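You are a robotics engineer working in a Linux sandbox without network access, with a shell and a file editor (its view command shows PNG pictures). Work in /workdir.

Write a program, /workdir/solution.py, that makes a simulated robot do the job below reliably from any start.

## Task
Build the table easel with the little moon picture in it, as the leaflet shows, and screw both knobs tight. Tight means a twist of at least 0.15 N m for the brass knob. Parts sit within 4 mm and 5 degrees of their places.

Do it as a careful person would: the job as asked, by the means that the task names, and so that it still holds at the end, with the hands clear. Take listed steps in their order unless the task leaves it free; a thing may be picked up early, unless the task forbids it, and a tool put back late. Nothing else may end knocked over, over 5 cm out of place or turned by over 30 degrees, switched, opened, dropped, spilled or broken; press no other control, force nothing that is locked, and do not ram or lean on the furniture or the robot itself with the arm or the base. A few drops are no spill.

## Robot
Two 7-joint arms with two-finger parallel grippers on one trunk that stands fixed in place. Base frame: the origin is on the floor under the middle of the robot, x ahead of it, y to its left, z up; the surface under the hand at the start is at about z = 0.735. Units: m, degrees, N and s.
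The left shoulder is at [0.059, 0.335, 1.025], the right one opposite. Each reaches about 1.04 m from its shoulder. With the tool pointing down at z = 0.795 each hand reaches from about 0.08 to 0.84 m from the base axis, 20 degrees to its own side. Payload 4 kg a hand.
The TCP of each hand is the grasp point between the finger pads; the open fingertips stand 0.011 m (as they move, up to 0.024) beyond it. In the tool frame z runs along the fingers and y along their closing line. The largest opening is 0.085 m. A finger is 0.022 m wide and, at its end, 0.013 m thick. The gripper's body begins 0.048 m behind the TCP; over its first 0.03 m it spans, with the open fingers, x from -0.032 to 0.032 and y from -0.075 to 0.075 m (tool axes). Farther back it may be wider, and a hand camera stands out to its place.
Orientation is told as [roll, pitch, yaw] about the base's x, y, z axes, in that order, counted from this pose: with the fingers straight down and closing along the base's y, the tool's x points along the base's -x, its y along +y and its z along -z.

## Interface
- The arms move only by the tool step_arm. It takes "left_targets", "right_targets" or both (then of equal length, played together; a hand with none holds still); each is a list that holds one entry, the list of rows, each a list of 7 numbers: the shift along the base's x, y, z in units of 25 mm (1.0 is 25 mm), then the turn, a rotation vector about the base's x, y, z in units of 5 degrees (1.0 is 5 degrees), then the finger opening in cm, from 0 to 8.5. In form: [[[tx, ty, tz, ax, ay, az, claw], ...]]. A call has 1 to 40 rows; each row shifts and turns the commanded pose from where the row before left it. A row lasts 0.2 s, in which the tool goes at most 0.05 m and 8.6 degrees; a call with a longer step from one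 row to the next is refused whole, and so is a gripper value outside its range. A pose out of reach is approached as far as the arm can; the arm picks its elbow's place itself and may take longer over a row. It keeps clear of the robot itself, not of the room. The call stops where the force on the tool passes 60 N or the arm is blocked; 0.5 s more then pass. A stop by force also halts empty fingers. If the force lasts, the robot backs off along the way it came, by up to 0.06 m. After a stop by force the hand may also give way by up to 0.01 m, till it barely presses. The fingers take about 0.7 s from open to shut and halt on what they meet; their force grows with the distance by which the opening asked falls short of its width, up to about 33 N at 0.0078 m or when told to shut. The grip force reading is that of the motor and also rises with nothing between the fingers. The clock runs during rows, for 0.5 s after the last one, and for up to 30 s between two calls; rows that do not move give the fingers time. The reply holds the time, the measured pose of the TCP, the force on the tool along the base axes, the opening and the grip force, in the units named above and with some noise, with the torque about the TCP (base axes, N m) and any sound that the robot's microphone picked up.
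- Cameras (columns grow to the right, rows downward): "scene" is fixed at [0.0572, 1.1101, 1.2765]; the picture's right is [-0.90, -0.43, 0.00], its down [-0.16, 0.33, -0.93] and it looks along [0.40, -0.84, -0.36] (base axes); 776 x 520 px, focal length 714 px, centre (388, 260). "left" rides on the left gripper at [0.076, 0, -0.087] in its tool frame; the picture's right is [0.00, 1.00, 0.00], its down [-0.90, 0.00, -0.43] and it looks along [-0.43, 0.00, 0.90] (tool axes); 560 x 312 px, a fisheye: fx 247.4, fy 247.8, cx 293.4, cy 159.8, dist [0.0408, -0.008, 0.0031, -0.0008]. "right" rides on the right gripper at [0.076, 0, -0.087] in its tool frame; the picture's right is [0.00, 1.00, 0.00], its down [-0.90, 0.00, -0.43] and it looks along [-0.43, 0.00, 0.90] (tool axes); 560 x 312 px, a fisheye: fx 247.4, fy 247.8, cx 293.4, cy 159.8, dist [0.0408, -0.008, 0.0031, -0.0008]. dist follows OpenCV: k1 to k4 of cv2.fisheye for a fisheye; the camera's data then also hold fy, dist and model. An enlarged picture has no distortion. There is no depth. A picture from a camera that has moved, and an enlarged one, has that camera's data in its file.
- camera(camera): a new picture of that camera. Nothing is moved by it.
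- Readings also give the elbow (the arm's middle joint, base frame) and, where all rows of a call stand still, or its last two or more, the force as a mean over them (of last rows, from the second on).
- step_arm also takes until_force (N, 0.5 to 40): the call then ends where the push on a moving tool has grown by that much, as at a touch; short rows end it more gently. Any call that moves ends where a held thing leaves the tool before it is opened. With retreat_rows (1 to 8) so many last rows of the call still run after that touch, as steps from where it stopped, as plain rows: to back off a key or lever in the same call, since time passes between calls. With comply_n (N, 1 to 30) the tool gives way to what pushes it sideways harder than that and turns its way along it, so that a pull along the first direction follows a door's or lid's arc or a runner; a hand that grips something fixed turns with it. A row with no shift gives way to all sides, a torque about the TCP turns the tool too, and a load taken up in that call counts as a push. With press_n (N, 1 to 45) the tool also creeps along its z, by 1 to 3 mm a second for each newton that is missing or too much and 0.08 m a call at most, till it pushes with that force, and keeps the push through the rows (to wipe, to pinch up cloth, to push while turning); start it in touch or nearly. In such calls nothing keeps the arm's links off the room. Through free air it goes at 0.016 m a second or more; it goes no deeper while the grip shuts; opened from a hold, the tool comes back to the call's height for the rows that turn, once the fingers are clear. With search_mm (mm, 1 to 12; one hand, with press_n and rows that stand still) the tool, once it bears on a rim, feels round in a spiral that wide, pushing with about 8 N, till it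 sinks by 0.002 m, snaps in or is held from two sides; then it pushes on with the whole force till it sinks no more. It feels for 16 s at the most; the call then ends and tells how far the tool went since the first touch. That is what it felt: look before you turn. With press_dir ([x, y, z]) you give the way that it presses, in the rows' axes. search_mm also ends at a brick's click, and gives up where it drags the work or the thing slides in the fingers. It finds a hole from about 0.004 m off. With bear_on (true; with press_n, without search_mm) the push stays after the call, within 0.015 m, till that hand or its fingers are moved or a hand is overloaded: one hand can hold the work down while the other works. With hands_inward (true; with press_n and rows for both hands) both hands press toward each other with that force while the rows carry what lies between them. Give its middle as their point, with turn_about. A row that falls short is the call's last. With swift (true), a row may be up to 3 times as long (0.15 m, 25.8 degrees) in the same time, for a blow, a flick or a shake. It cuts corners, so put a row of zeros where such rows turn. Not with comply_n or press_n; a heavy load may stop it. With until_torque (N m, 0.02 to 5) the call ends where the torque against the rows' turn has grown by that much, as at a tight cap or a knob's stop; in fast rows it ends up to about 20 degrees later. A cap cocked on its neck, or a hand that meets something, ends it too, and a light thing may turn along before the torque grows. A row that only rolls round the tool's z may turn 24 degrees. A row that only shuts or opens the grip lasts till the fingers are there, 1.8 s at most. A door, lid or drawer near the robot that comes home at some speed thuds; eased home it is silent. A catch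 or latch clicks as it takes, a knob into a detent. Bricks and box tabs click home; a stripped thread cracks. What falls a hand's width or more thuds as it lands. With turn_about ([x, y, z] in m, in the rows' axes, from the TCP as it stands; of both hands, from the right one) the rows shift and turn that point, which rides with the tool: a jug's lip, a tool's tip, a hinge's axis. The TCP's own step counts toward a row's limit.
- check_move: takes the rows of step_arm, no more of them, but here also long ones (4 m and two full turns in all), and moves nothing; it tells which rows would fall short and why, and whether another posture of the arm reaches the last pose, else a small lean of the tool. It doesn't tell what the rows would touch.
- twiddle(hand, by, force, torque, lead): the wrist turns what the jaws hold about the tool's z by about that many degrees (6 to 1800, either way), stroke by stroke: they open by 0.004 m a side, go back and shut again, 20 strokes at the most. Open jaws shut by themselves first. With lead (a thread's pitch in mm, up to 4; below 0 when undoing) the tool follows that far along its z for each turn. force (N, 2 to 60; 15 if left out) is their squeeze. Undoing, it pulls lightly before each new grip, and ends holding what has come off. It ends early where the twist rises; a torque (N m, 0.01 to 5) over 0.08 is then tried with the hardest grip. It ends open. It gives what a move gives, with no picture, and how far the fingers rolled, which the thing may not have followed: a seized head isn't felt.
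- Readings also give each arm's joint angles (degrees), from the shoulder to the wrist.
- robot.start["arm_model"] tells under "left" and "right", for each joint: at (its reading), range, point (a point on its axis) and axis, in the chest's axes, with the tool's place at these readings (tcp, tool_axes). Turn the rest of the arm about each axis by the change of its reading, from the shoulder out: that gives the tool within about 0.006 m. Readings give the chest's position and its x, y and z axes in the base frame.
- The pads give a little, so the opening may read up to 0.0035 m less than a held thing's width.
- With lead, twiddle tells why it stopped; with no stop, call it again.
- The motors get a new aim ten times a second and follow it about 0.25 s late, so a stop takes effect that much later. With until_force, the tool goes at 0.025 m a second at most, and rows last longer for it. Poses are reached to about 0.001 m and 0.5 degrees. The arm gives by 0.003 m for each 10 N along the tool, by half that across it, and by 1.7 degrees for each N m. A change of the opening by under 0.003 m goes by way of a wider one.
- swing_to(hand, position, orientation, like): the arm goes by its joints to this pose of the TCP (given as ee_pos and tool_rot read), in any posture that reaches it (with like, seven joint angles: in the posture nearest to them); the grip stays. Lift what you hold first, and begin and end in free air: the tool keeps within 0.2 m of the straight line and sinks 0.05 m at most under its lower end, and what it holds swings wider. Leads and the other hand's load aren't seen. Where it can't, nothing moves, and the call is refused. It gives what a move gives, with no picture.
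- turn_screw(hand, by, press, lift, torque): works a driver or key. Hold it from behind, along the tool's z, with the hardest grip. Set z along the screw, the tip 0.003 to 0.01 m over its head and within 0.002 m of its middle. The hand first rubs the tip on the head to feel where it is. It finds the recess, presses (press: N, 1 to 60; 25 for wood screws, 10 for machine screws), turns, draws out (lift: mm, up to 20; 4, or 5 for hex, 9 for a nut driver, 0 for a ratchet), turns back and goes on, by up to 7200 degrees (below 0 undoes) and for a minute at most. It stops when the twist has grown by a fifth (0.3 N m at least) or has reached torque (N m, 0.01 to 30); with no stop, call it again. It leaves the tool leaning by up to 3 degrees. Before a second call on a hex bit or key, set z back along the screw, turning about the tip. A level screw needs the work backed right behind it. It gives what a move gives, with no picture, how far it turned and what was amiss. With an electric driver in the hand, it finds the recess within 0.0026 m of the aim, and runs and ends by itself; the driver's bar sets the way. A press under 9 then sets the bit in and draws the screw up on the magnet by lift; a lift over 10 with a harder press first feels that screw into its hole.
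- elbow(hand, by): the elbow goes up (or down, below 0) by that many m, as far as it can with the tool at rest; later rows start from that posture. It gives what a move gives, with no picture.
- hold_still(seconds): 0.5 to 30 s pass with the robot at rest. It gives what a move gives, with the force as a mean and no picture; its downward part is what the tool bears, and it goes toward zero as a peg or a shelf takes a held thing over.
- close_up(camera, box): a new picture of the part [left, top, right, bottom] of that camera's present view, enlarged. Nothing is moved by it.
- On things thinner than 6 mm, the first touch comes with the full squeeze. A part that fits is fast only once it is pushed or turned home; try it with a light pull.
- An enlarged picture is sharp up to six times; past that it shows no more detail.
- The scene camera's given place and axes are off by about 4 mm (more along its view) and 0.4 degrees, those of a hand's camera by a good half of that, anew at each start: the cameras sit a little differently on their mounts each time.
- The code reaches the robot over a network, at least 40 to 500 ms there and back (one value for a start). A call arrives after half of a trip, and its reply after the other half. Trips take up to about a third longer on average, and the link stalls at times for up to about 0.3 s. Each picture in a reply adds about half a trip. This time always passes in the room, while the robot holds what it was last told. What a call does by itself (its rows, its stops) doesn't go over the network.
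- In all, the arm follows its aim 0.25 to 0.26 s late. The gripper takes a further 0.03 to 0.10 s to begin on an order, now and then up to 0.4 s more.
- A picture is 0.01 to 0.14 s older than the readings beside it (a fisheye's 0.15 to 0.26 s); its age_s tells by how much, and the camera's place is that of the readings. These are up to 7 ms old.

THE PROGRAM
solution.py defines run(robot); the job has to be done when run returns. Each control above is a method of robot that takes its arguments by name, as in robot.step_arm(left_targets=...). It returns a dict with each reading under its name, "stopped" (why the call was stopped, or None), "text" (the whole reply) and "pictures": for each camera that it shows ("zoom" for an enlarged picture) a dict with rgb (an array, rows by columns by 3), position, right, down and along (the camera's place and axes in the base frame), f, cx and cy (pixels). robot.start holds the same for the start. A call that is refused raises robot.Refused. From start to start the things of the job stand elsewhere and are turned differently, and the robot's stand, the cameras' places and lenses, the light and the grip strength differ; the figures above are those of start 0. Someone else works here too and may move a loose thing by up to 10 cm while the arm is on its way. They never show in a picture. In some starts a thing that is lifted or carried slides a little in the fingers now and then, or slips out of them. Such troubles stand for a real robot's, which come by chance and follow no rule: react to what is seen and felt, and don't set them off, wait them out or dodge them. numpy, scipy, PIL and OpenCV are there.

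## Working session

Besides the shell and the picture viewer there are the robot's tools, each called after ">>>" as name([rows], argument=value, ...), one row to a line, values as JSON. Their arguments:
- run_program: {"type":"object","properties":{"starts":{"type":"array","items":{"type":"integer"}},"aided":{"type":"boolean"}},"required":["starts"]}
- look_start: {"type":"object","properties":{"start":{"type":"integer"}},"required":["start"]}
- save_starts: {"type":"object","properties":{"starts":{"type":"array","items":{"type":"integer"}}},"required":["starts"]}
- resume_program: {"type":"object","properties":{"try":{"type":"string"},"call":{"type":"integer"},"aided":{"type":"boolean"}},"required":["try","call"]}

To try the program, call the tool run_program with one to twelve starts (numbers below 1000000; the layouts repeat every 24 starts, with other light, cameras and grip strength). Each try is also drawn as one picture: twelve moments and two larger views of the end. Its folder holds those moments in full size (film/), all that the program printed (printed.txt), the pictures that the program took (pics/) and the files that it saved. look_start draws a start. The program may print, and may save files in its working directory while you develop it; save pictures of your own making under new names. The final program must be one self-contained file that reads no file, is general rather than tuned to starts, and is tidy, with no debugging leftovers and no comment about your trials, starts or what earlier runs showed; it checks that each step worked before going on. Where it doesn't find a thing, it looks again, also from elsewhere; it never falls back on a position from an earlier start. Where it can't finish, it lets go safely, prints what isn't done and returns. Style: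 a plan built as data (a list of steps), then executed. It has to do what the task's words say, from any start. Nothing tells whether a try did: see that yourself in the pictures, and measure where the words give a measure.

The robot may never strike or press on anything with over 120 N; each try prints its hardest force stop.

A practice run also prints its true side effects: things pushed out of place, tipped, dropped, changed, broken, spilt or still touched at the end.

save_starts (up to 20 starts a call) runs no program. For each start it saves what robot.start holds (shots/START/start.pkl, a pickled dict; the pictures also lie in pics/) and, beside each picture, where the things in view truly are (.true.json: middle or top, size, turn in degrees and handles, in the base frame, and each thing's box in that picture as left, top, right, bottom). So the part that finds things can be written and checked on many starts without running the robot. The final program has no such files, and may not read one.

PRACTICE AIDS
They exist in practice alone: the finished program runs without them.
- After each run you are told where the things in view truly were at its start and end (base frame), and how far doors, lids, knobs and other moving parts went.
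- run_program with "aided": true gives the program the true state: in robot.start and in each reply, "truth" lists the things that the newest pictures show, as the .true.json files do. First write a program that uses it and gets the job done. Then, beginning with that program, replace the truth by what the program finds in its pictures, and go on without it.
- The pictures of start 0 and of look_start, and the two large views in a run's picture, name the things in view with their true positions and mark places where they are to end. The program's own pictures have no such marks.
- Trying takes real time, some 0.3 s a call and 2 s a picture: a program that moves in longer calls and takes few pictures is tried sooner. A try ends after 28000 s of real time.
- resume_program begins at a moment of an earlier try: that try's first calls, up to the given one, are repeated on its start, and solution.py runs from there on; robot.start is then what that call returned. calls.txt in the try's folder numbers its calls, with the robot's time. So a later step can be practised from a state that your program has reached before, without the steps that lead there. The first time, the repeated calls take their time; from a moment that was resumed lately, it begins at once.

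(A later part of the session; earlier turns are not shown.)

```bash
cd /workdir/dev; cat > why.py <<'E'
from kin import *
import collections
def why_follow(arm,joints,path):
    for k,g in enumerate(path):
        tr=arm.follow(joints,[g])
        if tr is None: return 'row %d/%d %s j=%s'%(k,len(path),'slack' if arm.slack(g)<0 else 'joint',joints.round().astype(int))
        joints=tr[0]
def explain(work,fitting,part,n=8):
    base=work.one(BASE)
    for place in open_places(work,fitting):
      for arm in work.arms:
        ob=work.obstacles(arm,part); load=work.load(part); C=collections.Counter(); shown=0
        for gi,grip in enumerate(MOUNTING_GRIPS[part.shape]):
          for t in targets(fitting,base.pose,place):
            mv=Move(arm,grip,t,fitting.way); picks,puts=stations(part.pose,mv,fitting.rise)
            if min(map(arm.slack,picks))<.004: C['pick reach']+=1; continue
            if not has_room(arm,grip,picks,ob): C['pick room']+=1; continue
            if hand_boxes(grip.opening).at(grip.pose).gap(load)<=MM: C['self']+=1; continue
            if min(map(arm.slack,puts))<.004: C['put reach']+=1; continue
            if not has_room(arm,grip,puts,ob): C['put room']+=1; continue
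            C['static ok']+=1
            if shown<n:
                shown+=1; f=route(arm,arm.pose,arm.joints,picks[0],hand_boxes(OPEN),ob+load.at(part.pose))
                if not f: print('   ',gi,'no route to pick',hand_boxes(OPEN).at(picks[0]).gap(ob),[why_follow(arm,arm.joints,glide(arm.pose,picks[0],lw)) for lw in(0,1)]); continue
                j=arm.follow(f[1],picks[1:]); j=j[-1] if j else f[1]
                g=route(arm,picks[-1],j,puts[0],hand_boxes(grip.width)+load.at(inverse(grip.pose)),ob)
                print('   ',gi,'pick j',j.round(),'carry',g and g[1].round(), '' if g else [why_follow(arm,j,glide(picks[-1],puts[0],lw)) for lw in(0,1)], g and why_follow(arm,g[1],[p for a,b in zip(puts,puts[1:]) for p in glide(a,b)]))
        print(arm.name,arm.joints.round(),dict(C))
def stop(work,fitting,part):
    print('base',work.one(BASE).pose[:2,3],heading(work.one(BASE).pose[:3,0]),part.shape.name,part.pose[:2,3]); explain(work,fitting,part); raise Trouble('stop')
if __name__=='__main__':
    G['bring_nearer']=stop
    for s in map(int,sys.argv[1:]): sim(s)
E
export OMP_NUM_THREADS=1 OPENBLAS_NUM_THREADS=1; (timeout 500 python3 why.py 7 2 > /tmp/a.txt 2>&1 &  timeout 500 python3 why.py 1 > /tmp/b.txt 2>&1; wait); cat /tmp/a.txt /tmp/b.txt; python3 -c "
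import pickle
m=pickle.load(open('/workdir/shots/7/start.pkl','rb'))['arm_model']
print(m['left']['range'],m['right']['range'])"
```

```text
base [0.563 0.   ] 89.99999999999999 ledge [ 0.565 -0.133]
left [-12.   5.  -5. 101. -13.  55.  12.] {'pick reach': 12, 'put reach': 12}
    12 pick j [  24.   36.   -8.  131.  -43.  -23. -156.] carry None [None, 'row 4/36 joint j=[  16   32  -14  129  -54  -17 -173]'] None
    13 pick j [  24.   36.   -8.  131.  -43.  -23. -156.] carry None [None, 'row 4/36 joint j=[  16   32  -14  129  -54  -17 -173]'] None
    14 no route to pick 0.05 ['row 19/22 joint j=[  16   29  -17  143  -38  -33 -138]', 'row 19/24 joint j=[ 52  25  35 142  16 -20 107]']
    15 no route to pick 0.05 ['row 19/22 joint j=[  16   29  -17  143  -38  -33 -138]', 'row 19/24 joint j=[ 52  25  35 142  16 -20 107]']
    16 pick j [  24.   35.   -8.  132.  -42.  -24. -157.] carry None [None, 'row 3/36 joint j=[  18   33  -13  130  -50  -19 -171]'] None
    17 pick j [  24.   35.   -8.  132.  -42.  -24. -157.] carry None [None, 'row 3/36 joint j=[  18   33  -13  130  -50  -19 -171]'] None
    18 no route to pick 0.04770137042617836 ['row 18/22 joint j=[  17   25  -13  143  -36  -27 -130]', 'row 18/24 joint j=[ 48  21  32 142  16 -16 102]']
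    19 no route to pick 0.04770137042617836 ['row 18/22 joint j=[  17   25  -13  143  -36  -27 -130]', 'row 18/24 joint j=[ 48  21  32 142  16 -16 102]']
right [ -1.   5.   7. 102. -14.  56.  14.] {'pick reach': 12, 'static ok': 12}
7 FAIL stop <mount/stop> bas:L10/10*(31,-5,178) mas:L25/65 mas:L25/65 sw4 t152 cpu18
base [0.663 0.04 ] 89.99999999999997 mast [0.656 0.186]
    4 pick j [  7.  72. -18.  27.  18.  82. -22.] carry [-29. 102. -88.  73.   6.  45. 107.]  None
    4 pick j [  7.  72. -18.  27.  18.  82. -22.] carry None [None, 'row 21/46 joint j=[  48   47   30  102  -29   -5 -172]'] None
    5 pick j [  7.  72. -18.  27.  18.  82. -22.] carry [-29. 102. -88.  73.   6.  45. 107.]  None
    5 pick j [  7.  72. -18.  27.  18.  82. -22.] carry None [None, 'row 21/46 joint j=[  48   47   30  102  -29   -5 -172]'] None
    6 pick j [  6.  62. -17.  52.  21.  59. -28.] carry None ['row 11/13 joint j=[ 96 111  84 110 -33 -15 -80]', 'row 23/47 joint j=[  44   48   16  110  -40  -34 -173]'] None
    7 pick j [  6.  62. -17.  52.  21.  59. -28.] carry None ['row 11/13 joint j=[ 96 111  84 110 -33 -15 -80]', 'row 23/47 joint j=[  44   48   16  110  -40  -34 -173]'] None
    12 pick j [  6.  69. -19.  36.  18.  77. -23.] carry None [None, 'row 21/46 joint j=[  48   47   29  103  -31   -7 -170]'] None
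    13 pick j [  6.  69. -19.  36.  18.  77. -23.] carry None [None, 'row 21/46 joint j=[  48   47   29  103  -31   -7 -170]'] None
left [-28.  21. -32.  84.   4.  58.  -2.] {'pick reach': 96, 'put reach': 32, 'static ok': 16, 'put room': 16}
right [ -9.  18.  -4.  85. -10.  58.   8.] {'pick reach': 160}
    4 pick j [  7.  72. -18.  27.  18.  82. -22.] carry None [None, 'row 22/46 joint j=[  37   43   18  108  -33  -15 -169]'] None
    5 pick j [  7.  72. -18.  27.  18.  82. -22.] carry None [None, 'row 22/46 joint j=[  37   43   18  108  -33  -15 -169]'] None
    6 pick j [  6.  62. -17.  52.  21.  59. -28.] carry None [None, 'row 23/47 joint j=[  31   46    5  114  -34  -40 -170]'] None
    7 pick j [  6.  62. -17.  52.  21.  59. -28.] carry None [None, 'row 23/47 joint j=[  31   46    5  114  -34  -40 -170]'] None
    12 pick j [  6.  69. -19.  36.  18.  77. -23.] carry None [None, 'row 23/46 joint j=[  35   43   13  111  -36  -23 -173]'] None
    13 pick j [  6.  69. -19.  36.  18.  77. -23.] carry None [None, 'row 23/46 joint j=[  35   43   13  111  -36  -23 -173]'] None
    14 pick j [  6.  60. -16.  57.  21.  56. -30.] carry None [None, 'row 23/47 joint j=[  31   47    4  115  -34  -42 -170]'] None
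    15 pick j [  6.  60. -16.  57.  21.  56. -30.] carry None [None, 'row 23/47 joint j=[  31   47    4  115  -34  -42 -170]'] None
left [-28.  21. -32.  84.   4.  58.  -2.] {'pick reach': 96, 'put reach': 32, 'put room': 18, 'static ok': 14}
right [ -9.  18.  -4.  85. -10.  58.   8.] {'pick reach': 160}
2 FAIL stop <mount/stop> bas:L10/10*(-2,2,60) sw0 t43 cpu40
base [ 0.418 -0.03 ] 71.0 ledge [ 0.426 -0.185]
left [-33. -16. -13. 119. -21.  62.  26.] {'pick reach': 12, 'pick room': 12}
right [  6. -17.  14. 120.  -8.  58.  10.] {'pick room': 24}
1 FAIL stop <mount/stop> mas:L25/65 mas:L25/65 sw2 t117 cpu5
[[-175.0, 175.0], [-126.0, 126.0], [-175.0, 175.0], [2.0, 145.0], [-175.0, 175.0], [-117.0, 117.0], [-175.0, 175.0]] [[-175.0, 175.0], [-126.0, 126.0], [-175.0, 175.0], [2.0, 145.0], [-175.0, 175.0], [-117.0, 117.0], [-175.0, 175.0]]
```

```bash
cd /workdir; python3 - <<'E'
s=open('src/50_handling.py').read()
s=s.replace("Grip = namedtuple('Grip', 'pose width opening cost')\nMove = namedtuple('Move', 'arm grip target way')","Grip = namedtuple('Grip', 'pose width cost')\nMove = namedtuple('Move', 'arm grip target way opening')")
s=s.replace("""    for (x, y, cost), turn, (rank, lean), play in itertools.product(spots, turns, enumerate(leans), (0.009, 0.004)):""","""    for (x, y, cost), turn, (rank, lean) in itertools.product(spots, turns, enumerate(leans)):""")
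s=s.replace("Grip(pose, width, min(OPEN, width + 2 * play), cost + 0.1 * rank + 0.002 / play)","Grip(pose, width, cost + 0.1 * rank)")
a=s.index("def ledge_end_grips"); b=s.index("BOTH_WAYS, ALL_ROUND")
s=s[:a]+s[b:]
s=s.replace("LEDGE: ledge_end_grips(),","LEDGE: pinches(shift(z=PLATE), 0.005, [(0, -0.0265, 0)], BOTH_WAYS, (0,), low=0.0006),")
s=s.replace("BOTH_WAYS, (0, 25, -25)) + MOUNTING_GRIPS[LEDGE],","BOTH_WAYS, (0, 25, -25)),")
a=s.index("def stations"); b=s.index("def look_closely")
s=s[:a]+'''def picking(part_pose, grip, rise):
    pick = part_pose @ grip.pose
    return [pick @ STAND_OFF, pick, shift(z=rise) @ pick]


def placing(target, grip, way):
    put = target @ grip.pose
    return [target @ shift(*offset) @ grip.pose for offset in way] + [put, put @ STAND_OFF]


def room_to_open(arm, grip, poses, obstacles):
    """How wide the fingers have room to open at all of these poses; 0 if there is no room or no reach."""
    if min(map(arm.slack, poses)) > 0.004:
        for opening in (min(OPEN, grip.width + 0.018), min(OPEN, grip.width + 0.008)):
            hand = hand_boxes(opening) + finger_boxes(grip.width)
            if all(hand.at(pose).gap(obstacles, 0.01) > 0.4 * MM for pose in poses):
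                return opening
    return 0


def choose_move(work, part, grips, targets, way, rise):
    """The easiest way to carry a part to one of the targets, rehearsed from end to end, or None."""
    load, options = work.load(part), []
    obstacles = {arm: work.obstacles(arm, part) for arm in work.arms}
    for arm, grip in itertools.product(work.arms, grips):
        picks = picking(part.pose, grip, rise)
        opening = room_to_open(arm, grip, picks, obstacles[arm])
        if opening and hand_boxes(opening).at(grip.pose).gap(load) > 0:
            for target in targets:
                puts = placing(target, grip, way)
                if min(map(arm.slack, puts)) > 0.004:
                    cost = (grip.cost + 0.3 * (opening < min(OPEN, grip.width + 0.01)) + distance(arm.pose, picks[1])
                            + angle_between(arm.pose, picks[1]) / 900 + angle_between(picks[1], puts[0]) / 400
                            + max(awkwardness(arm, pose) for pose in picks + puts))
                    options.append((cost, Move(arm, grip, target, way, opening), picks, puts))
    roomy = (option[1:] for option in sorted(options, key=lambda option: option[0])
             if room_to_open(*option[1][:2], option[3], obstacles[option[1].arm]))
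    for move, picks, puts in itertools.islice(roomy, 16):
        if rehearse_move(move, picks, puts, load.at(inverse(move.grip.pose)), load.at(part.pose), obstacles[move.arm]):
            return move
    return None


def rehearse_move(move, picks, puts, load, standing, obstacles):
    arm, hand = move.arm, hand_boxes(move.grip.width)

    def straight(joints, poses):
        path = [pose for a, b in zip(poses, poses[1:]) for pose in glide(a, b)]
        return rehearse(arm, joints, path, hand, obstacles, 0)

    found = route(arm, arm.pose, arm.joints, picks[0], hand_boxes(OPEN), obstacles + standing)
    joints = found and straight(found[1], picks)
    found = joints is not None and route(arm, picks[-1], joints, puts[0], hand + load, obstacles)
    return bool(found) and straight(found[1], puts) is not None


'''+s[b:]
s=s.replace("if not has_room(arm, grip, [pick], work.obstacles(arm, part)):","opening = room_to_open(arm, grip, [pick], work.obstacles(arm, part))\n    if not opening:")
s=s.replace("work.set_claw(arm, grip.opening)","work.set_claw(arm, opening)")
s=s.replace("""    part = work.let_go(move.arm, carrier)
    work.set_claw(move.arm, move.grip.opening)
    work.drive(move.arm, glide(move.arm.pose, move.arm.pose @ STAND_OFF, step=0.015))
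    return part""","""    arm, grip = move.arm, move.grip
    opening = room_to_open(arm, grip, [arm.pose], work.obstacles(arm)) or min(OPEN, grip.width + 0.008)
    work.let_go(arm, carrier)
    work.set_claw(arm, opening)
    work.drive(arm, glide(arm.pose, arm.pose @ STAND_OFF, step=0.015))""")
s=s.replace("Move = namedtuple('Move', 'arm grip target way opening')","Move = namedtuple('Move', 'arm grip target way')").replace("Move(arm, grip, target, way, opening)","Move(arm, grip, target, way)")
open('src/50_handling.py','w').write(s)
s=open('src/60_steps.py').read()
s=s.replace("""            moves = (Move(arm, grip, target, fitting.way) for grip in MOUNTING_GRIPS[fitting.shape]
                     for target in targets(fitting, base_pose, place))
            puts = ((move.grip, stations(base_pose, move, 0)[1]) for move in moves)
            if not any(min(map(arm.slack, poses)) > 0.015 and has_room(arm, grip, poses, standing + built)""","""            puts = ((grip, placing(target, grip, fitting.way)) for grip in MOUNTING_GRIPS[fitting.shape]
                    for target in targets(fitting, base_pose, place))
            if not any(min(map(arm.slack, poses)) > 0.01 and room_to_open(arm, grip, poses, standing + built)""")
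open('src/60_steps.py','w').write(s)
s=open('src/40_workplace.py').read()
a=s.index("    top, aside ="); b=s.index("    for long_way, way in")
s=s[:a]+'''    top = max(start[2, 3], goal[2, 3])
    ways = [[goal]] + [[raised(start, top + more), raised(goal, top + more), goal] for more in (0, 0.05, 0.12)]
    for height in (max(top + 0.05, 0.95), 1.1):
        first, last = raised(start, height), raised(goal, height)
        ways.append([first, upright(first), upright(last), last, goal])
'''+s[b:]
s=s.replace('''    at_goal = moving.at(goal)''','''    def upright(pose):
        return arm.within_reach(frame(pose[:3, 3], (spin(Z, swing_twist(pose)[1]) @ DOWN)[:3, :3]))

    at_goal = moving.at(goal)''')
s=s.replace("glide(a, b, long_way and angle_between(a, b) > 30)","glide(a, b, long_way and abs(wrap(swing_twist(a)[1] - swing_twist(b)[1])) > 1)")
s=s.replace(".max() > 25 or",".max() > 12 or")
open('src/40_workplace.py','w').write(s)
s=open('src/30_arms.py').read()
s=s.replace("(HAND_BODY + CAMERA_BODY).grown(3 * MM)","(HAND_BODY + CAMERA_BODY).grown(2 * MM)")
open('src/30_arms.py','w').write(s)
s=open('dev/why.py').read()
s=s.replace("mv=Move(arm,grip,t,fitting.way); picks,puts=stations(part.pose,mv,fitting.rise)","picks,puts=picking(part.pose,grip,fitting.rise),placing(t,grip,fitting.way)").replace("has_room","room_to_open").replace("hand_boxes(grip.opening).at(grip.pose).gap(load)<=MM","hand_boxes(grip.width+.008).at(grip.pose).gap(load)<=0")
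s=s.replace("for p in glide(a,b)]))\n","for p in glide(a,b)]), g and [round(arm.link_boxes(q).gap(o),3) for q in arm.follow(g[1],puts[:-1])[-1:] for o in(work.room,TRUNK,work.solids(part),work.other(arm).boxes())])\n")
open('dev/why.py','w').write(s)
E
cd dev; export OMP_NUM_THREADS=1 OPENBLAS_NUM_THREADS=1; (timeout 560 python3 kin.py 7 0 3 4 5 6 8 9 10 2 > /tmp/a.txt 2>&1 &  timeout 560 python3 kin.py 11 12 1 13 14 15 16 17 18 19 > /tmp/b.txt 2>&1; wait); cat /tmp/a.txt /tmp/b.txt
```

```text
7 FAIL the left arm has no clear way <mount/review/park/go> bas:L10/10*(31,-5,178) mas:L25/65 mas:L25/65 led:R0/9 sw5 t204 cpu19
0 FAIL there is no way to mount the mast <mount> bas:R10/10*(13,10,107) mas:L11/78 mas:L0/0*(-18,-24,0) sw3 t122 cpu13
3 FAIL the right arm has no clear way <mount/insert/go> mas:L11/78 mas:L25/65 led:R0/10 pic:L0/10 bar:R0/10 sw4 t232 cpu26
4 ok bas:R10/10*(-15,-12,0) mas:R0/80 mas:R0/80 led:R0/9 hol:L50/50*(-51,12,0) pic:L0/9 bar:R0/9 kno:L0/9 kno:L0/9 sw10 t472 cpu25
5 FAIL there is no way to move the base <place_base/shift_part>  sw0 t21 cpu2
6 FAIL there is no way to move the base <place_base/shift_part>  sw0 t17 cpu3
8 FAIL there is no way to mount the mast <mount> bas:R10/10*(-17,22,18) mas:L25/65 mas:L0/0*(2,-26,0) sw2 t114 cpu6
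9 FAIL there is no way to mount the mast <mount> bas:R10/10*(0,-7,20) mas:L11/78 mas:L0/0*(-40,-25,45) sw1 t117 cpu169
10 FAIL there is no way to mount the mast <mount> bas:L10/10*(4,1,169) mas:R10/99 mas:L0/0*(-32,5,0) sw3 t124 cpu9
2 FAIL there is no way to mount the mast <mount> bas:L10/10*(-2,2,60) mas:L25/25*(-68,26,0) sw0 t66 cpu259
11 FAIL the left arm has no clear way <mount/review/park/go> mas:L25/65 mas:L25/65 led:R0/10 sw3 t166 cpu22
12 FAIL there is no way to mount the knob <mount> bas:L10/10*(-2,-12,177) mas:L25/65 mas:L11/78 led:R0/9 pic:L0/9 bar:R0/9 kno:R35/35*(12,-110,0) sw8 t347 cpu39
1 FAIL the left arm has no clear way <mount/review/park/go> mas:L25/65 mas:L25/65 led:R0/10 hol:L50/50*(-40,-3,0) sw6 t199 cpu16
13 FAIL the right arm has no clear way <mount/review/park/go> bas:R10/10*(14,-1,177) mas:L11/78 mas:L25/65 led:R0/9 hol:L50/50*(-31,8,0) pic:L0/9 sw8 t282 cpu40
14 FAIL the left arm has no clear way <mount/review/park/go> bas:L10/10*(0,-6,0) mas:L0/90 mas:L0/90 led:R0/9 sw4 t194 cpu14
15 FAIL there is no way to move the knob <mount/bring_nearer/shift_part> bas:L10/10*(0,-8,180) mas:L25/65 mas:L25/65 led:R0/0*(8,-27,0) led:R0/9 pic:L0/9 bar:R0/9 kno:L0/9 sw7 t404 cpu53
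16 FAIL there is no way to mount the mast <mount> bas:L10/10*(8,-14,96) mas:L25/65 mas:L0/0*(0,34,0) sw3 t122 cpu9
17 FAIL the left arm has no clear way <mount/bring_nearer/shift_part/pick/pick_up/go> mas:L11/68 mas:L11/68 led:R0/10 hol:L50/50*(-38,1,0) sw6 t190 cpu29
18 FAIL there is no way to mount the mast <mount> mas:L25/75 mas:L0/0*(-9,-26,0) sw2 t90 cpu8
19 ok bas:R10/10*(16,8,169) mas:L11/78 mas:L11/78 led:R0/9 pic:L0/9 bar:R0/9 kno:L0/9 kno:L0/9 sw6 t441 cpu43
```

```bash
cd /workdir; wc -l src/*.py dev/*.py; cat src/10_geometry.py src/20_shapes.py
```

```text
   142 src/10_geometry.py
   165 src/20_shapes.py
   227 src/25_vision.py
   150 src/30_arms.py
   255 src/40_workplace.py
   186 src/50_handling.py
   317 src/60_steps.py
     5 dev/ds.py
    12 dev/e1.py
    37 dev/e2.py
    47 dev/e3.py
    31 dev/e4.py
    43 dev/e5.py
    27 dev/iktest.py
    76 dev/kin.py
    17 dev/lib.py
   133 dev/meas.py
    13 dev/meas2.py
    36 dev/meas3.py
    10 dev/mont.py
    41 dev/v1.py
    16 dev/v1b.py
    14 dev/v2.py
    16 dev/v3.py
    32 dev/v4.py
    33 dev/why.py
    37 dev/xlib.py
  2118 total
"""Build the table easel with the moon picture in it and screw both knobs tight.

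The hand cameras find every part by fitting its edges; each move is simulated for reach and
clearance before it is made. PLAN, at the end of the file, lists the steps.
Units are metres, degrees and newtons; a pose is a 4 x 4 matrix in the base frame.
"""
import itertools
from collections import namedtuple

import cv2
import numpy as np
from scipy.spatial.transform import Rotation

MM = 0.001
X, Y, Z = np.eye(3)
TABLE_Z = 0.735


class Trouble(Exception):
    """A step did not work out; it may be tried again."""


# ---------------------------------------------------------------- geometry

def unit(v):
    return v / (np.linalg.norm(v, axis=-1, keepdims=True) + 1e-12)


def wrap(angle):
    return (angle + 180.0) % 360.0 - 180.0


def rodrigues(vector):
    return cv2.Rodrigues(np.asarray(vector, float))[0]


def rotation_vector(matrix):
    return Rotation.from_matrix(matrix[:3, :3]).as_rotvec()


def frame(position=(0, 0, 0), axes=None):
    pose = np.eye(4)
    pose[:3, 3] = position
    if axes is not None:
        pose[:3, :3] = axes
    return pose


def shift(x=0.0, y=0.0, z=0.0):
    return frame((x, y, z))


def spin(axis, angle):
    return frame(axes=rodrigues(np.radians(angle) * axis))


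def inverse(pose):
    return frame(-pose[:3, 3] @ pose[:3, :3], pose[:3, :3].T)


def apply(pose, points):
    return np.asarray(points) @ pose[:3, :3].T + pose[:3, 3]


def on_table(x, y, yaw):
    return shift(x, y, TABLE_Z) @ spin(Z, yaw)


def heading(direction):
    return np.degrees(np.arctan2(direction[1], direction[0]))


def distance(a, b):
    return np.linalg.norm(a[:3, 3] - b[:3, 3])


def angle_between(a, b):
    return np.degrees(np.linalg.norm(rotation_vector(inverse(a) @ b)))


class Boxes:
    """A set of oriented boxes, for clearance and for lines of sight."""

    def __init__(self, poses=(), halves=()):
        self.poses = np.reshape(np.asarray(poses, float), (-1, 4, 4))
        self.halves = np.reshape(np.asarray(halves, float), (-1, 3))

    @classmethod
    def spans(cls, *spans):
        """Boxes along the axes, each given as (x0, x1, y0, y1, z0, z1) in mm."""
        ends = np.reshape(np.array(spans, float), (-1, 3, 2)) * MM
        return cls([frame(middle) for middle in ends.mean(2)], np.abs(ends[..., 1] - ends[..., 0]) / 2)

    @classmethod
    def join(cls, sets):
        sets = [cls(), *sets]
        return cls(np.concatenate([s.poses for s in sets]), np.concatenate([s.halves for s in sets]))

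    def __add__(self, other):
        return Boxes.join([self, other])

    def at(self, pose):
        return Boxes(pose @ self.poses, self.halves)

    def grown(self, by):
        return Boxes(self.poses, np.maximum(self.halves + by, 1e-5))

    def corners(self):
        signs = np.array(list(itertools.product((-1, 1), repeat=3)))
        local = signs * self.halves[:, None]
        return local @ self.poses[:, :3, :3].transpose(0, 2, 1) + self.poses[:, None, :3, 3]

    def gap(self, other, enough=0.05):
        """The least separation of the two sets, below 0 where they overlap, at most `enough`."""
        offset = self.poses[:, None, :3, 3] - other.poses[None, :, :3, 3]
        local = np.einsum('nmi,mij->nmj', offset, other.poses[:, :3, :3])
        outside = np.linalg.norm(np.maximum(np.abs(local) - other.halves, 0), axis=2)
        i, j = np.nonzero(outside - np.linalg.norm(self.halves, axis=1)[:, None] < enough)
        if not len(i):
            return enough
        a, b = self.poses[i, :3, :3].transpose(0, 2, 1), other.poses[j, :3, :3].transpose(0, 2, 1)
        crossed = np.cross(a[:, :, None], b[:, None]).reshape(-1, 9, 3)
        crossed = np.where(np.linalg.norm(crossed, axis=2, keepdims=True) > 1e-3, unit(crossed), a[:, :1])
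        axes = np.concatenate([a, b, crossed], axis=1).transpose(0, 2, 1)
        apart = (np.abs(offset[i, j][:, None] @ axes) - self.halves[i][:, None] @ np.abs(a @ axes)
                 - other.halves[j][:, None] @ np.abs(b @ axes))
        return min(enough, apart[:, 0].max(1).min())

    def contain(self, points):
        local = (points[None] - self.poses[:, None, :3, 3]) @ self.poses[:, :3, :3]
        return (np.abs(local) < self.halves[:, None]).all(2).any(0)

    def hide(self, points, eye):
        """For each point, whether a box lies between it and the eye."""
        axes = self.poses[:, :3, :3]
        start = (points[None] - self.poses[:, None, :3, 3]) @ axes
        way = (eye - points)[None] @ axes + 1e-12
        low, high = (-self.halves[:, None] - start) / way, (self.halves[:, None] - start) / way
        enter, leave = np.minimum(low, high).max(2), np.maximum(low, high).min(2)
        return ((enter < leave) & (leave > 0) & (enter < 1)).any(0)


# ---------------------------------------------------------------- the parts and their edges

GRAZING = 0.12
SEAT = shift(z=0.0495) @ spin(X, -10)
MAST_X = (-0.05, 0.05)
MAST_LENGTH = 0.158
STUD_LENGTH = 0.022
SOCKET_DEPTH = 0.035
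PLATE = 0.012


def edge(a, b, one, other, rounding=0.0, count=None):
    """Samples along an edge: point, tangent, the normals of both faces, and (rounding, 0, 0)."""
    count = count or max(2, round(np.sqrt(np.linalg.norm(b - a) / MM)))
    return np.array([[a + (b - a) * (k + 1) / (count + 1), unit(b - a), one, other, rounding * X]
                     for k in range(count)])


def box_edges(boxes, rounding=0.0):
    """The outer edges of a set of boxes."""
    found = []
    for pose, half in zip(boxes.poses, boxes.halves):
        for k, s, t in itertools.product(range(3), (-1, 1), (-1, 1)):
            along, one, other = np.roll(pose[:3, :3].T, -k, axis=0)
            length, out, up = np.roll(half, -k)
            middle = pose[:3, 3] + s * out * one + t * up * other
            found.append(edge(middle - length * along, middle + length * along, s * one, t * other, rounding * MM))
    found = np.concatenate(found)
    aside = 0.3 * MM * (found[:, 2] - found[:, 3])
    return found[~(boxes.contain(found[:, 0] + aside) | boxes.contain(found[:, 0] - aside))]


def figure(pose, corners, count=None):
    """The rim of a hole or a painted figure in the xy plane of a pose; corners in mm."""
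    points, normal = apply(pose, np.c_[corners, np.zeros(len(corners))] * MM), pose[:3, 2]
    return np.concatenate([edge(a, b, normal, normal, count=count) for a, b in zip(points, np.roll(points, 1, 0))])


def square(pose, side):
    return figure(pose, np.array([(-1, -1), (1, -1), (1, 1), (-1, 1)]) * side / 2)


def circle(pose, radius, count=16):
    angles = np.arange(count) * 2 * np.pi / count
    return figure(pose, np.c_[np.cos(angles), np.sin(angles)] * radius / np.cos(np.pi / count), 1)


def turned(rings, count=48):
    """Samples on a smooth round surface; a ring is (radius, height, tilt of its normal)."""
    found = []
    for (radius, height, tilt), angle in itertools.product(rings, np.arange(count) * 2 * np.pi / count):
        outward = np.array([np.cos(angle), np.sin(angle), 0])
        normal = outward * np.cos(np.radians(tilt)) + Z * np.sin(np.radians(tilt))
        found.append([(radius * outward + height * Z) * MM, 0 * X, normal, normal, 0 * X])
    return np.array(found)


def pale_wood(hue, saturation, brightness):
    return ((hue > 20) & (hue < 80) & (saturation > 0.13)) | (brightness > 1.3)


def dark_wood(hue, saturation, brightness):
    return (hue < 32) & (saturation > 0.13)


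def brass(hue, saturation, brightness):
    return (hue > 32) & (hue < 60) & (saturation > 0.5)


class Shape:
    """A rigid thing: its boxes, its edges, its colour and how it rests on the table."""

    def __init__(self, name, boxes, edges, colour=None, rest=np.eye(4), inset=0.9):
        self.name, self.boxes, self.edges = name, boxes, np.concatenate(edges)
        self.colour, self.rest = colour, rest
        self.inner = boxes.grown(-inset * MM)
        self.core = (self.inner.corners()[0] + self.inner.poses[0, :3, 3]) / 2
        self.middle = self.core.mean(0)

    def outline(self, eye):
        """Points and tangents of the edges that show from an eye, in the thing's own frame."""
        points, tangents, one, other, rounding = self.edges.transpose(1, 0, 2)
        sight = unit(eye - points)
        facing = np.array([(one * sight).sum(1), (other * sight).sum(1)])
        smooth = ~tangents.any(1)
        shown = np.where(smooth, np.abs(facing[0] - 0.02) < 0.07, facing.max(0) > GRAZING)
        tangents = np.where(smooth[:, None], unit(np.cross(one, sight)), tangents)
        rim = unit(np.cross(tangents, sight))
        rim *= np.sign((rim * (one + other)).sum(1, keepdims=True))
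        bulge = np.where(facing.min(0)[:, None] < GRAZING, rim, unit(one + other))
        points = points + rounding[:, :1] * (bulge - one - other)
        shown[shown] = ~self.inner.hide(points[shown], eye)
        return points[shown], tangents[shown]


def base_shape():
    block = Boxes.spans((-75, 75, -17, 17, -40, 0)).at(SEAT)
    feet = Boxes.spans((-79, -53, -49, 81, 0, 11), (53, 79, -49, 81, 0, 11))
    bevels = box_edges(feet, 2.2)
    sockets = [square(SEAT @ shift(x), 14.4) for x in MAST_X]
    return Shape('base', block + feet, [box_edges(block), bevels[bevels[:, 0, 2] > MM], *sockets], pale_wood)


def mast_shape():
    wood, stud = Boxes.spans((-7, 7, -7, 7, 0, 158)), Boxes.spans((-2.5, 2.5, -2.5, 2.5, 158, 180))
    edges = box_edges(wood, 2.0)
    edges[edges[:, 1, 2] != 0, 4] = 0
    thread = turned([(3, height, 0) for height in range(161, 175, 3)])
    return Shape('mast', wood + stud, [edges, thread], pale_wood, shift(z=0.007) @ spin(Y, 90))


def ledge_shape():
    boxes = Boxes.spans((-85, 85, -29, 14, 0, 12), (-85, 85, -29, -24, 12, 18))
    holes = [square(shift(x, 0, PLATE), 15.2) for x in MAST_X]
    return Shape('ledge', boxes, [box_edges(boxes), *holes], dark_wood)


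def bar_shape():
    boxes = Boxes.spans((-70, 70, -29, 14, 6, 18), (-70, 70, -29, -24, 0, 6), (-70, 70, 9, 14, 0, 6))
    holes = [circle(shift(x, 0, 0.018), 4) for x in MAST_X]
    return Shape('top bar', boxes, [box_edges(boxes), *holes], pale_wood)


def picture_shape():
    boxes = Boxes.spans((-75, 75, -7.5, 7.5, 0, 110))
    moon = [circle(shift(-0.042, -0.0075, 0.0812) @ spin(X, 90), radius) for radius in (11.9, 16.4)]
    return Shape('picture', boxes, [box_edges(boxes), *moon], rest=shift(z=0.008))


def holder_shape():
    boxes = Boxes.spans((-40, 40, -35, 35, 0, 8), (-40, 40, -18, -9, 8, 30), (-40, 40, 9, 18, 8, 30))
    return Shape('picture holder', boxes, [box_edges(boxes)])


def knob_shape():
    side = [(12.6, height, 0) for height in (2, 5, 8, 11)]
    dome = [(12.6 * np.cos(a), 12 + 6 * np.sin(a), np.degrees(np.arctan2(12.6 * np.sin(a), 6 * np.cos(a))))
            for a in np.radians((2, 5, 9, 14, 20, 28, 38, 50, 65))]
    foot = circle(np.eye(4), 12.6, 24)
    foot[:, 2], foot[:, 3] = unit(foot[:, 0]), -Z
    return Shape('knob', Boxes.spans((-12, 12, -12, 12, 0, 18)), [turned(side + dome), foot], brass, inset=3.5)


def leaflet_shape():
    face = spin(X, -29.5) @ spin(X, 90)
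    boxes = Boxes.spans((-210, 210, 0, 302, -5, 0)).at(face) + Boxes.spans(
        (-210, 210, 150, 193, 0, 262), (-210, 210, 100, 150, 0, 170), (-210, 210, 50, 100, 0, 82))
    panels = [figure(face, [(x, y), (x + 101, y), (x + 101, y + 132), (x, y + 132)], 4)
              for x in (-202, -101, 0, 101) for y in (9, 141)]
    border = figure(face, [(-210, 0), (210, 0), (210, 302), (-210, 302)], 20)
    return Shape('leaflet', boxes, [border, *panels])


def table_shape():
    """The table's top, from its front edge on, with the wall and the window sill behind it."""
    boxes = Boxes.spans((0, 440, -900, 1200, -60, 0), (440, 600, -900, 1200, -60, 1200),
                        (372, 440, -900, 1200, 108, 146))
    return Shape('table', boxes, [edge(-0.4 * Y, 0.5 * Y, Z, -X, count=90)])


BASE, MAST, LEDGE, BAR = base_shape(), mast_shape(), ledge_shape(), bar_shape()
PICTURE, HOLDER, KNOB = picture_shape(), holder_shape(), knob_shape()
LEAFLET, TABLE = leaflet_shape(), table_shape()
```

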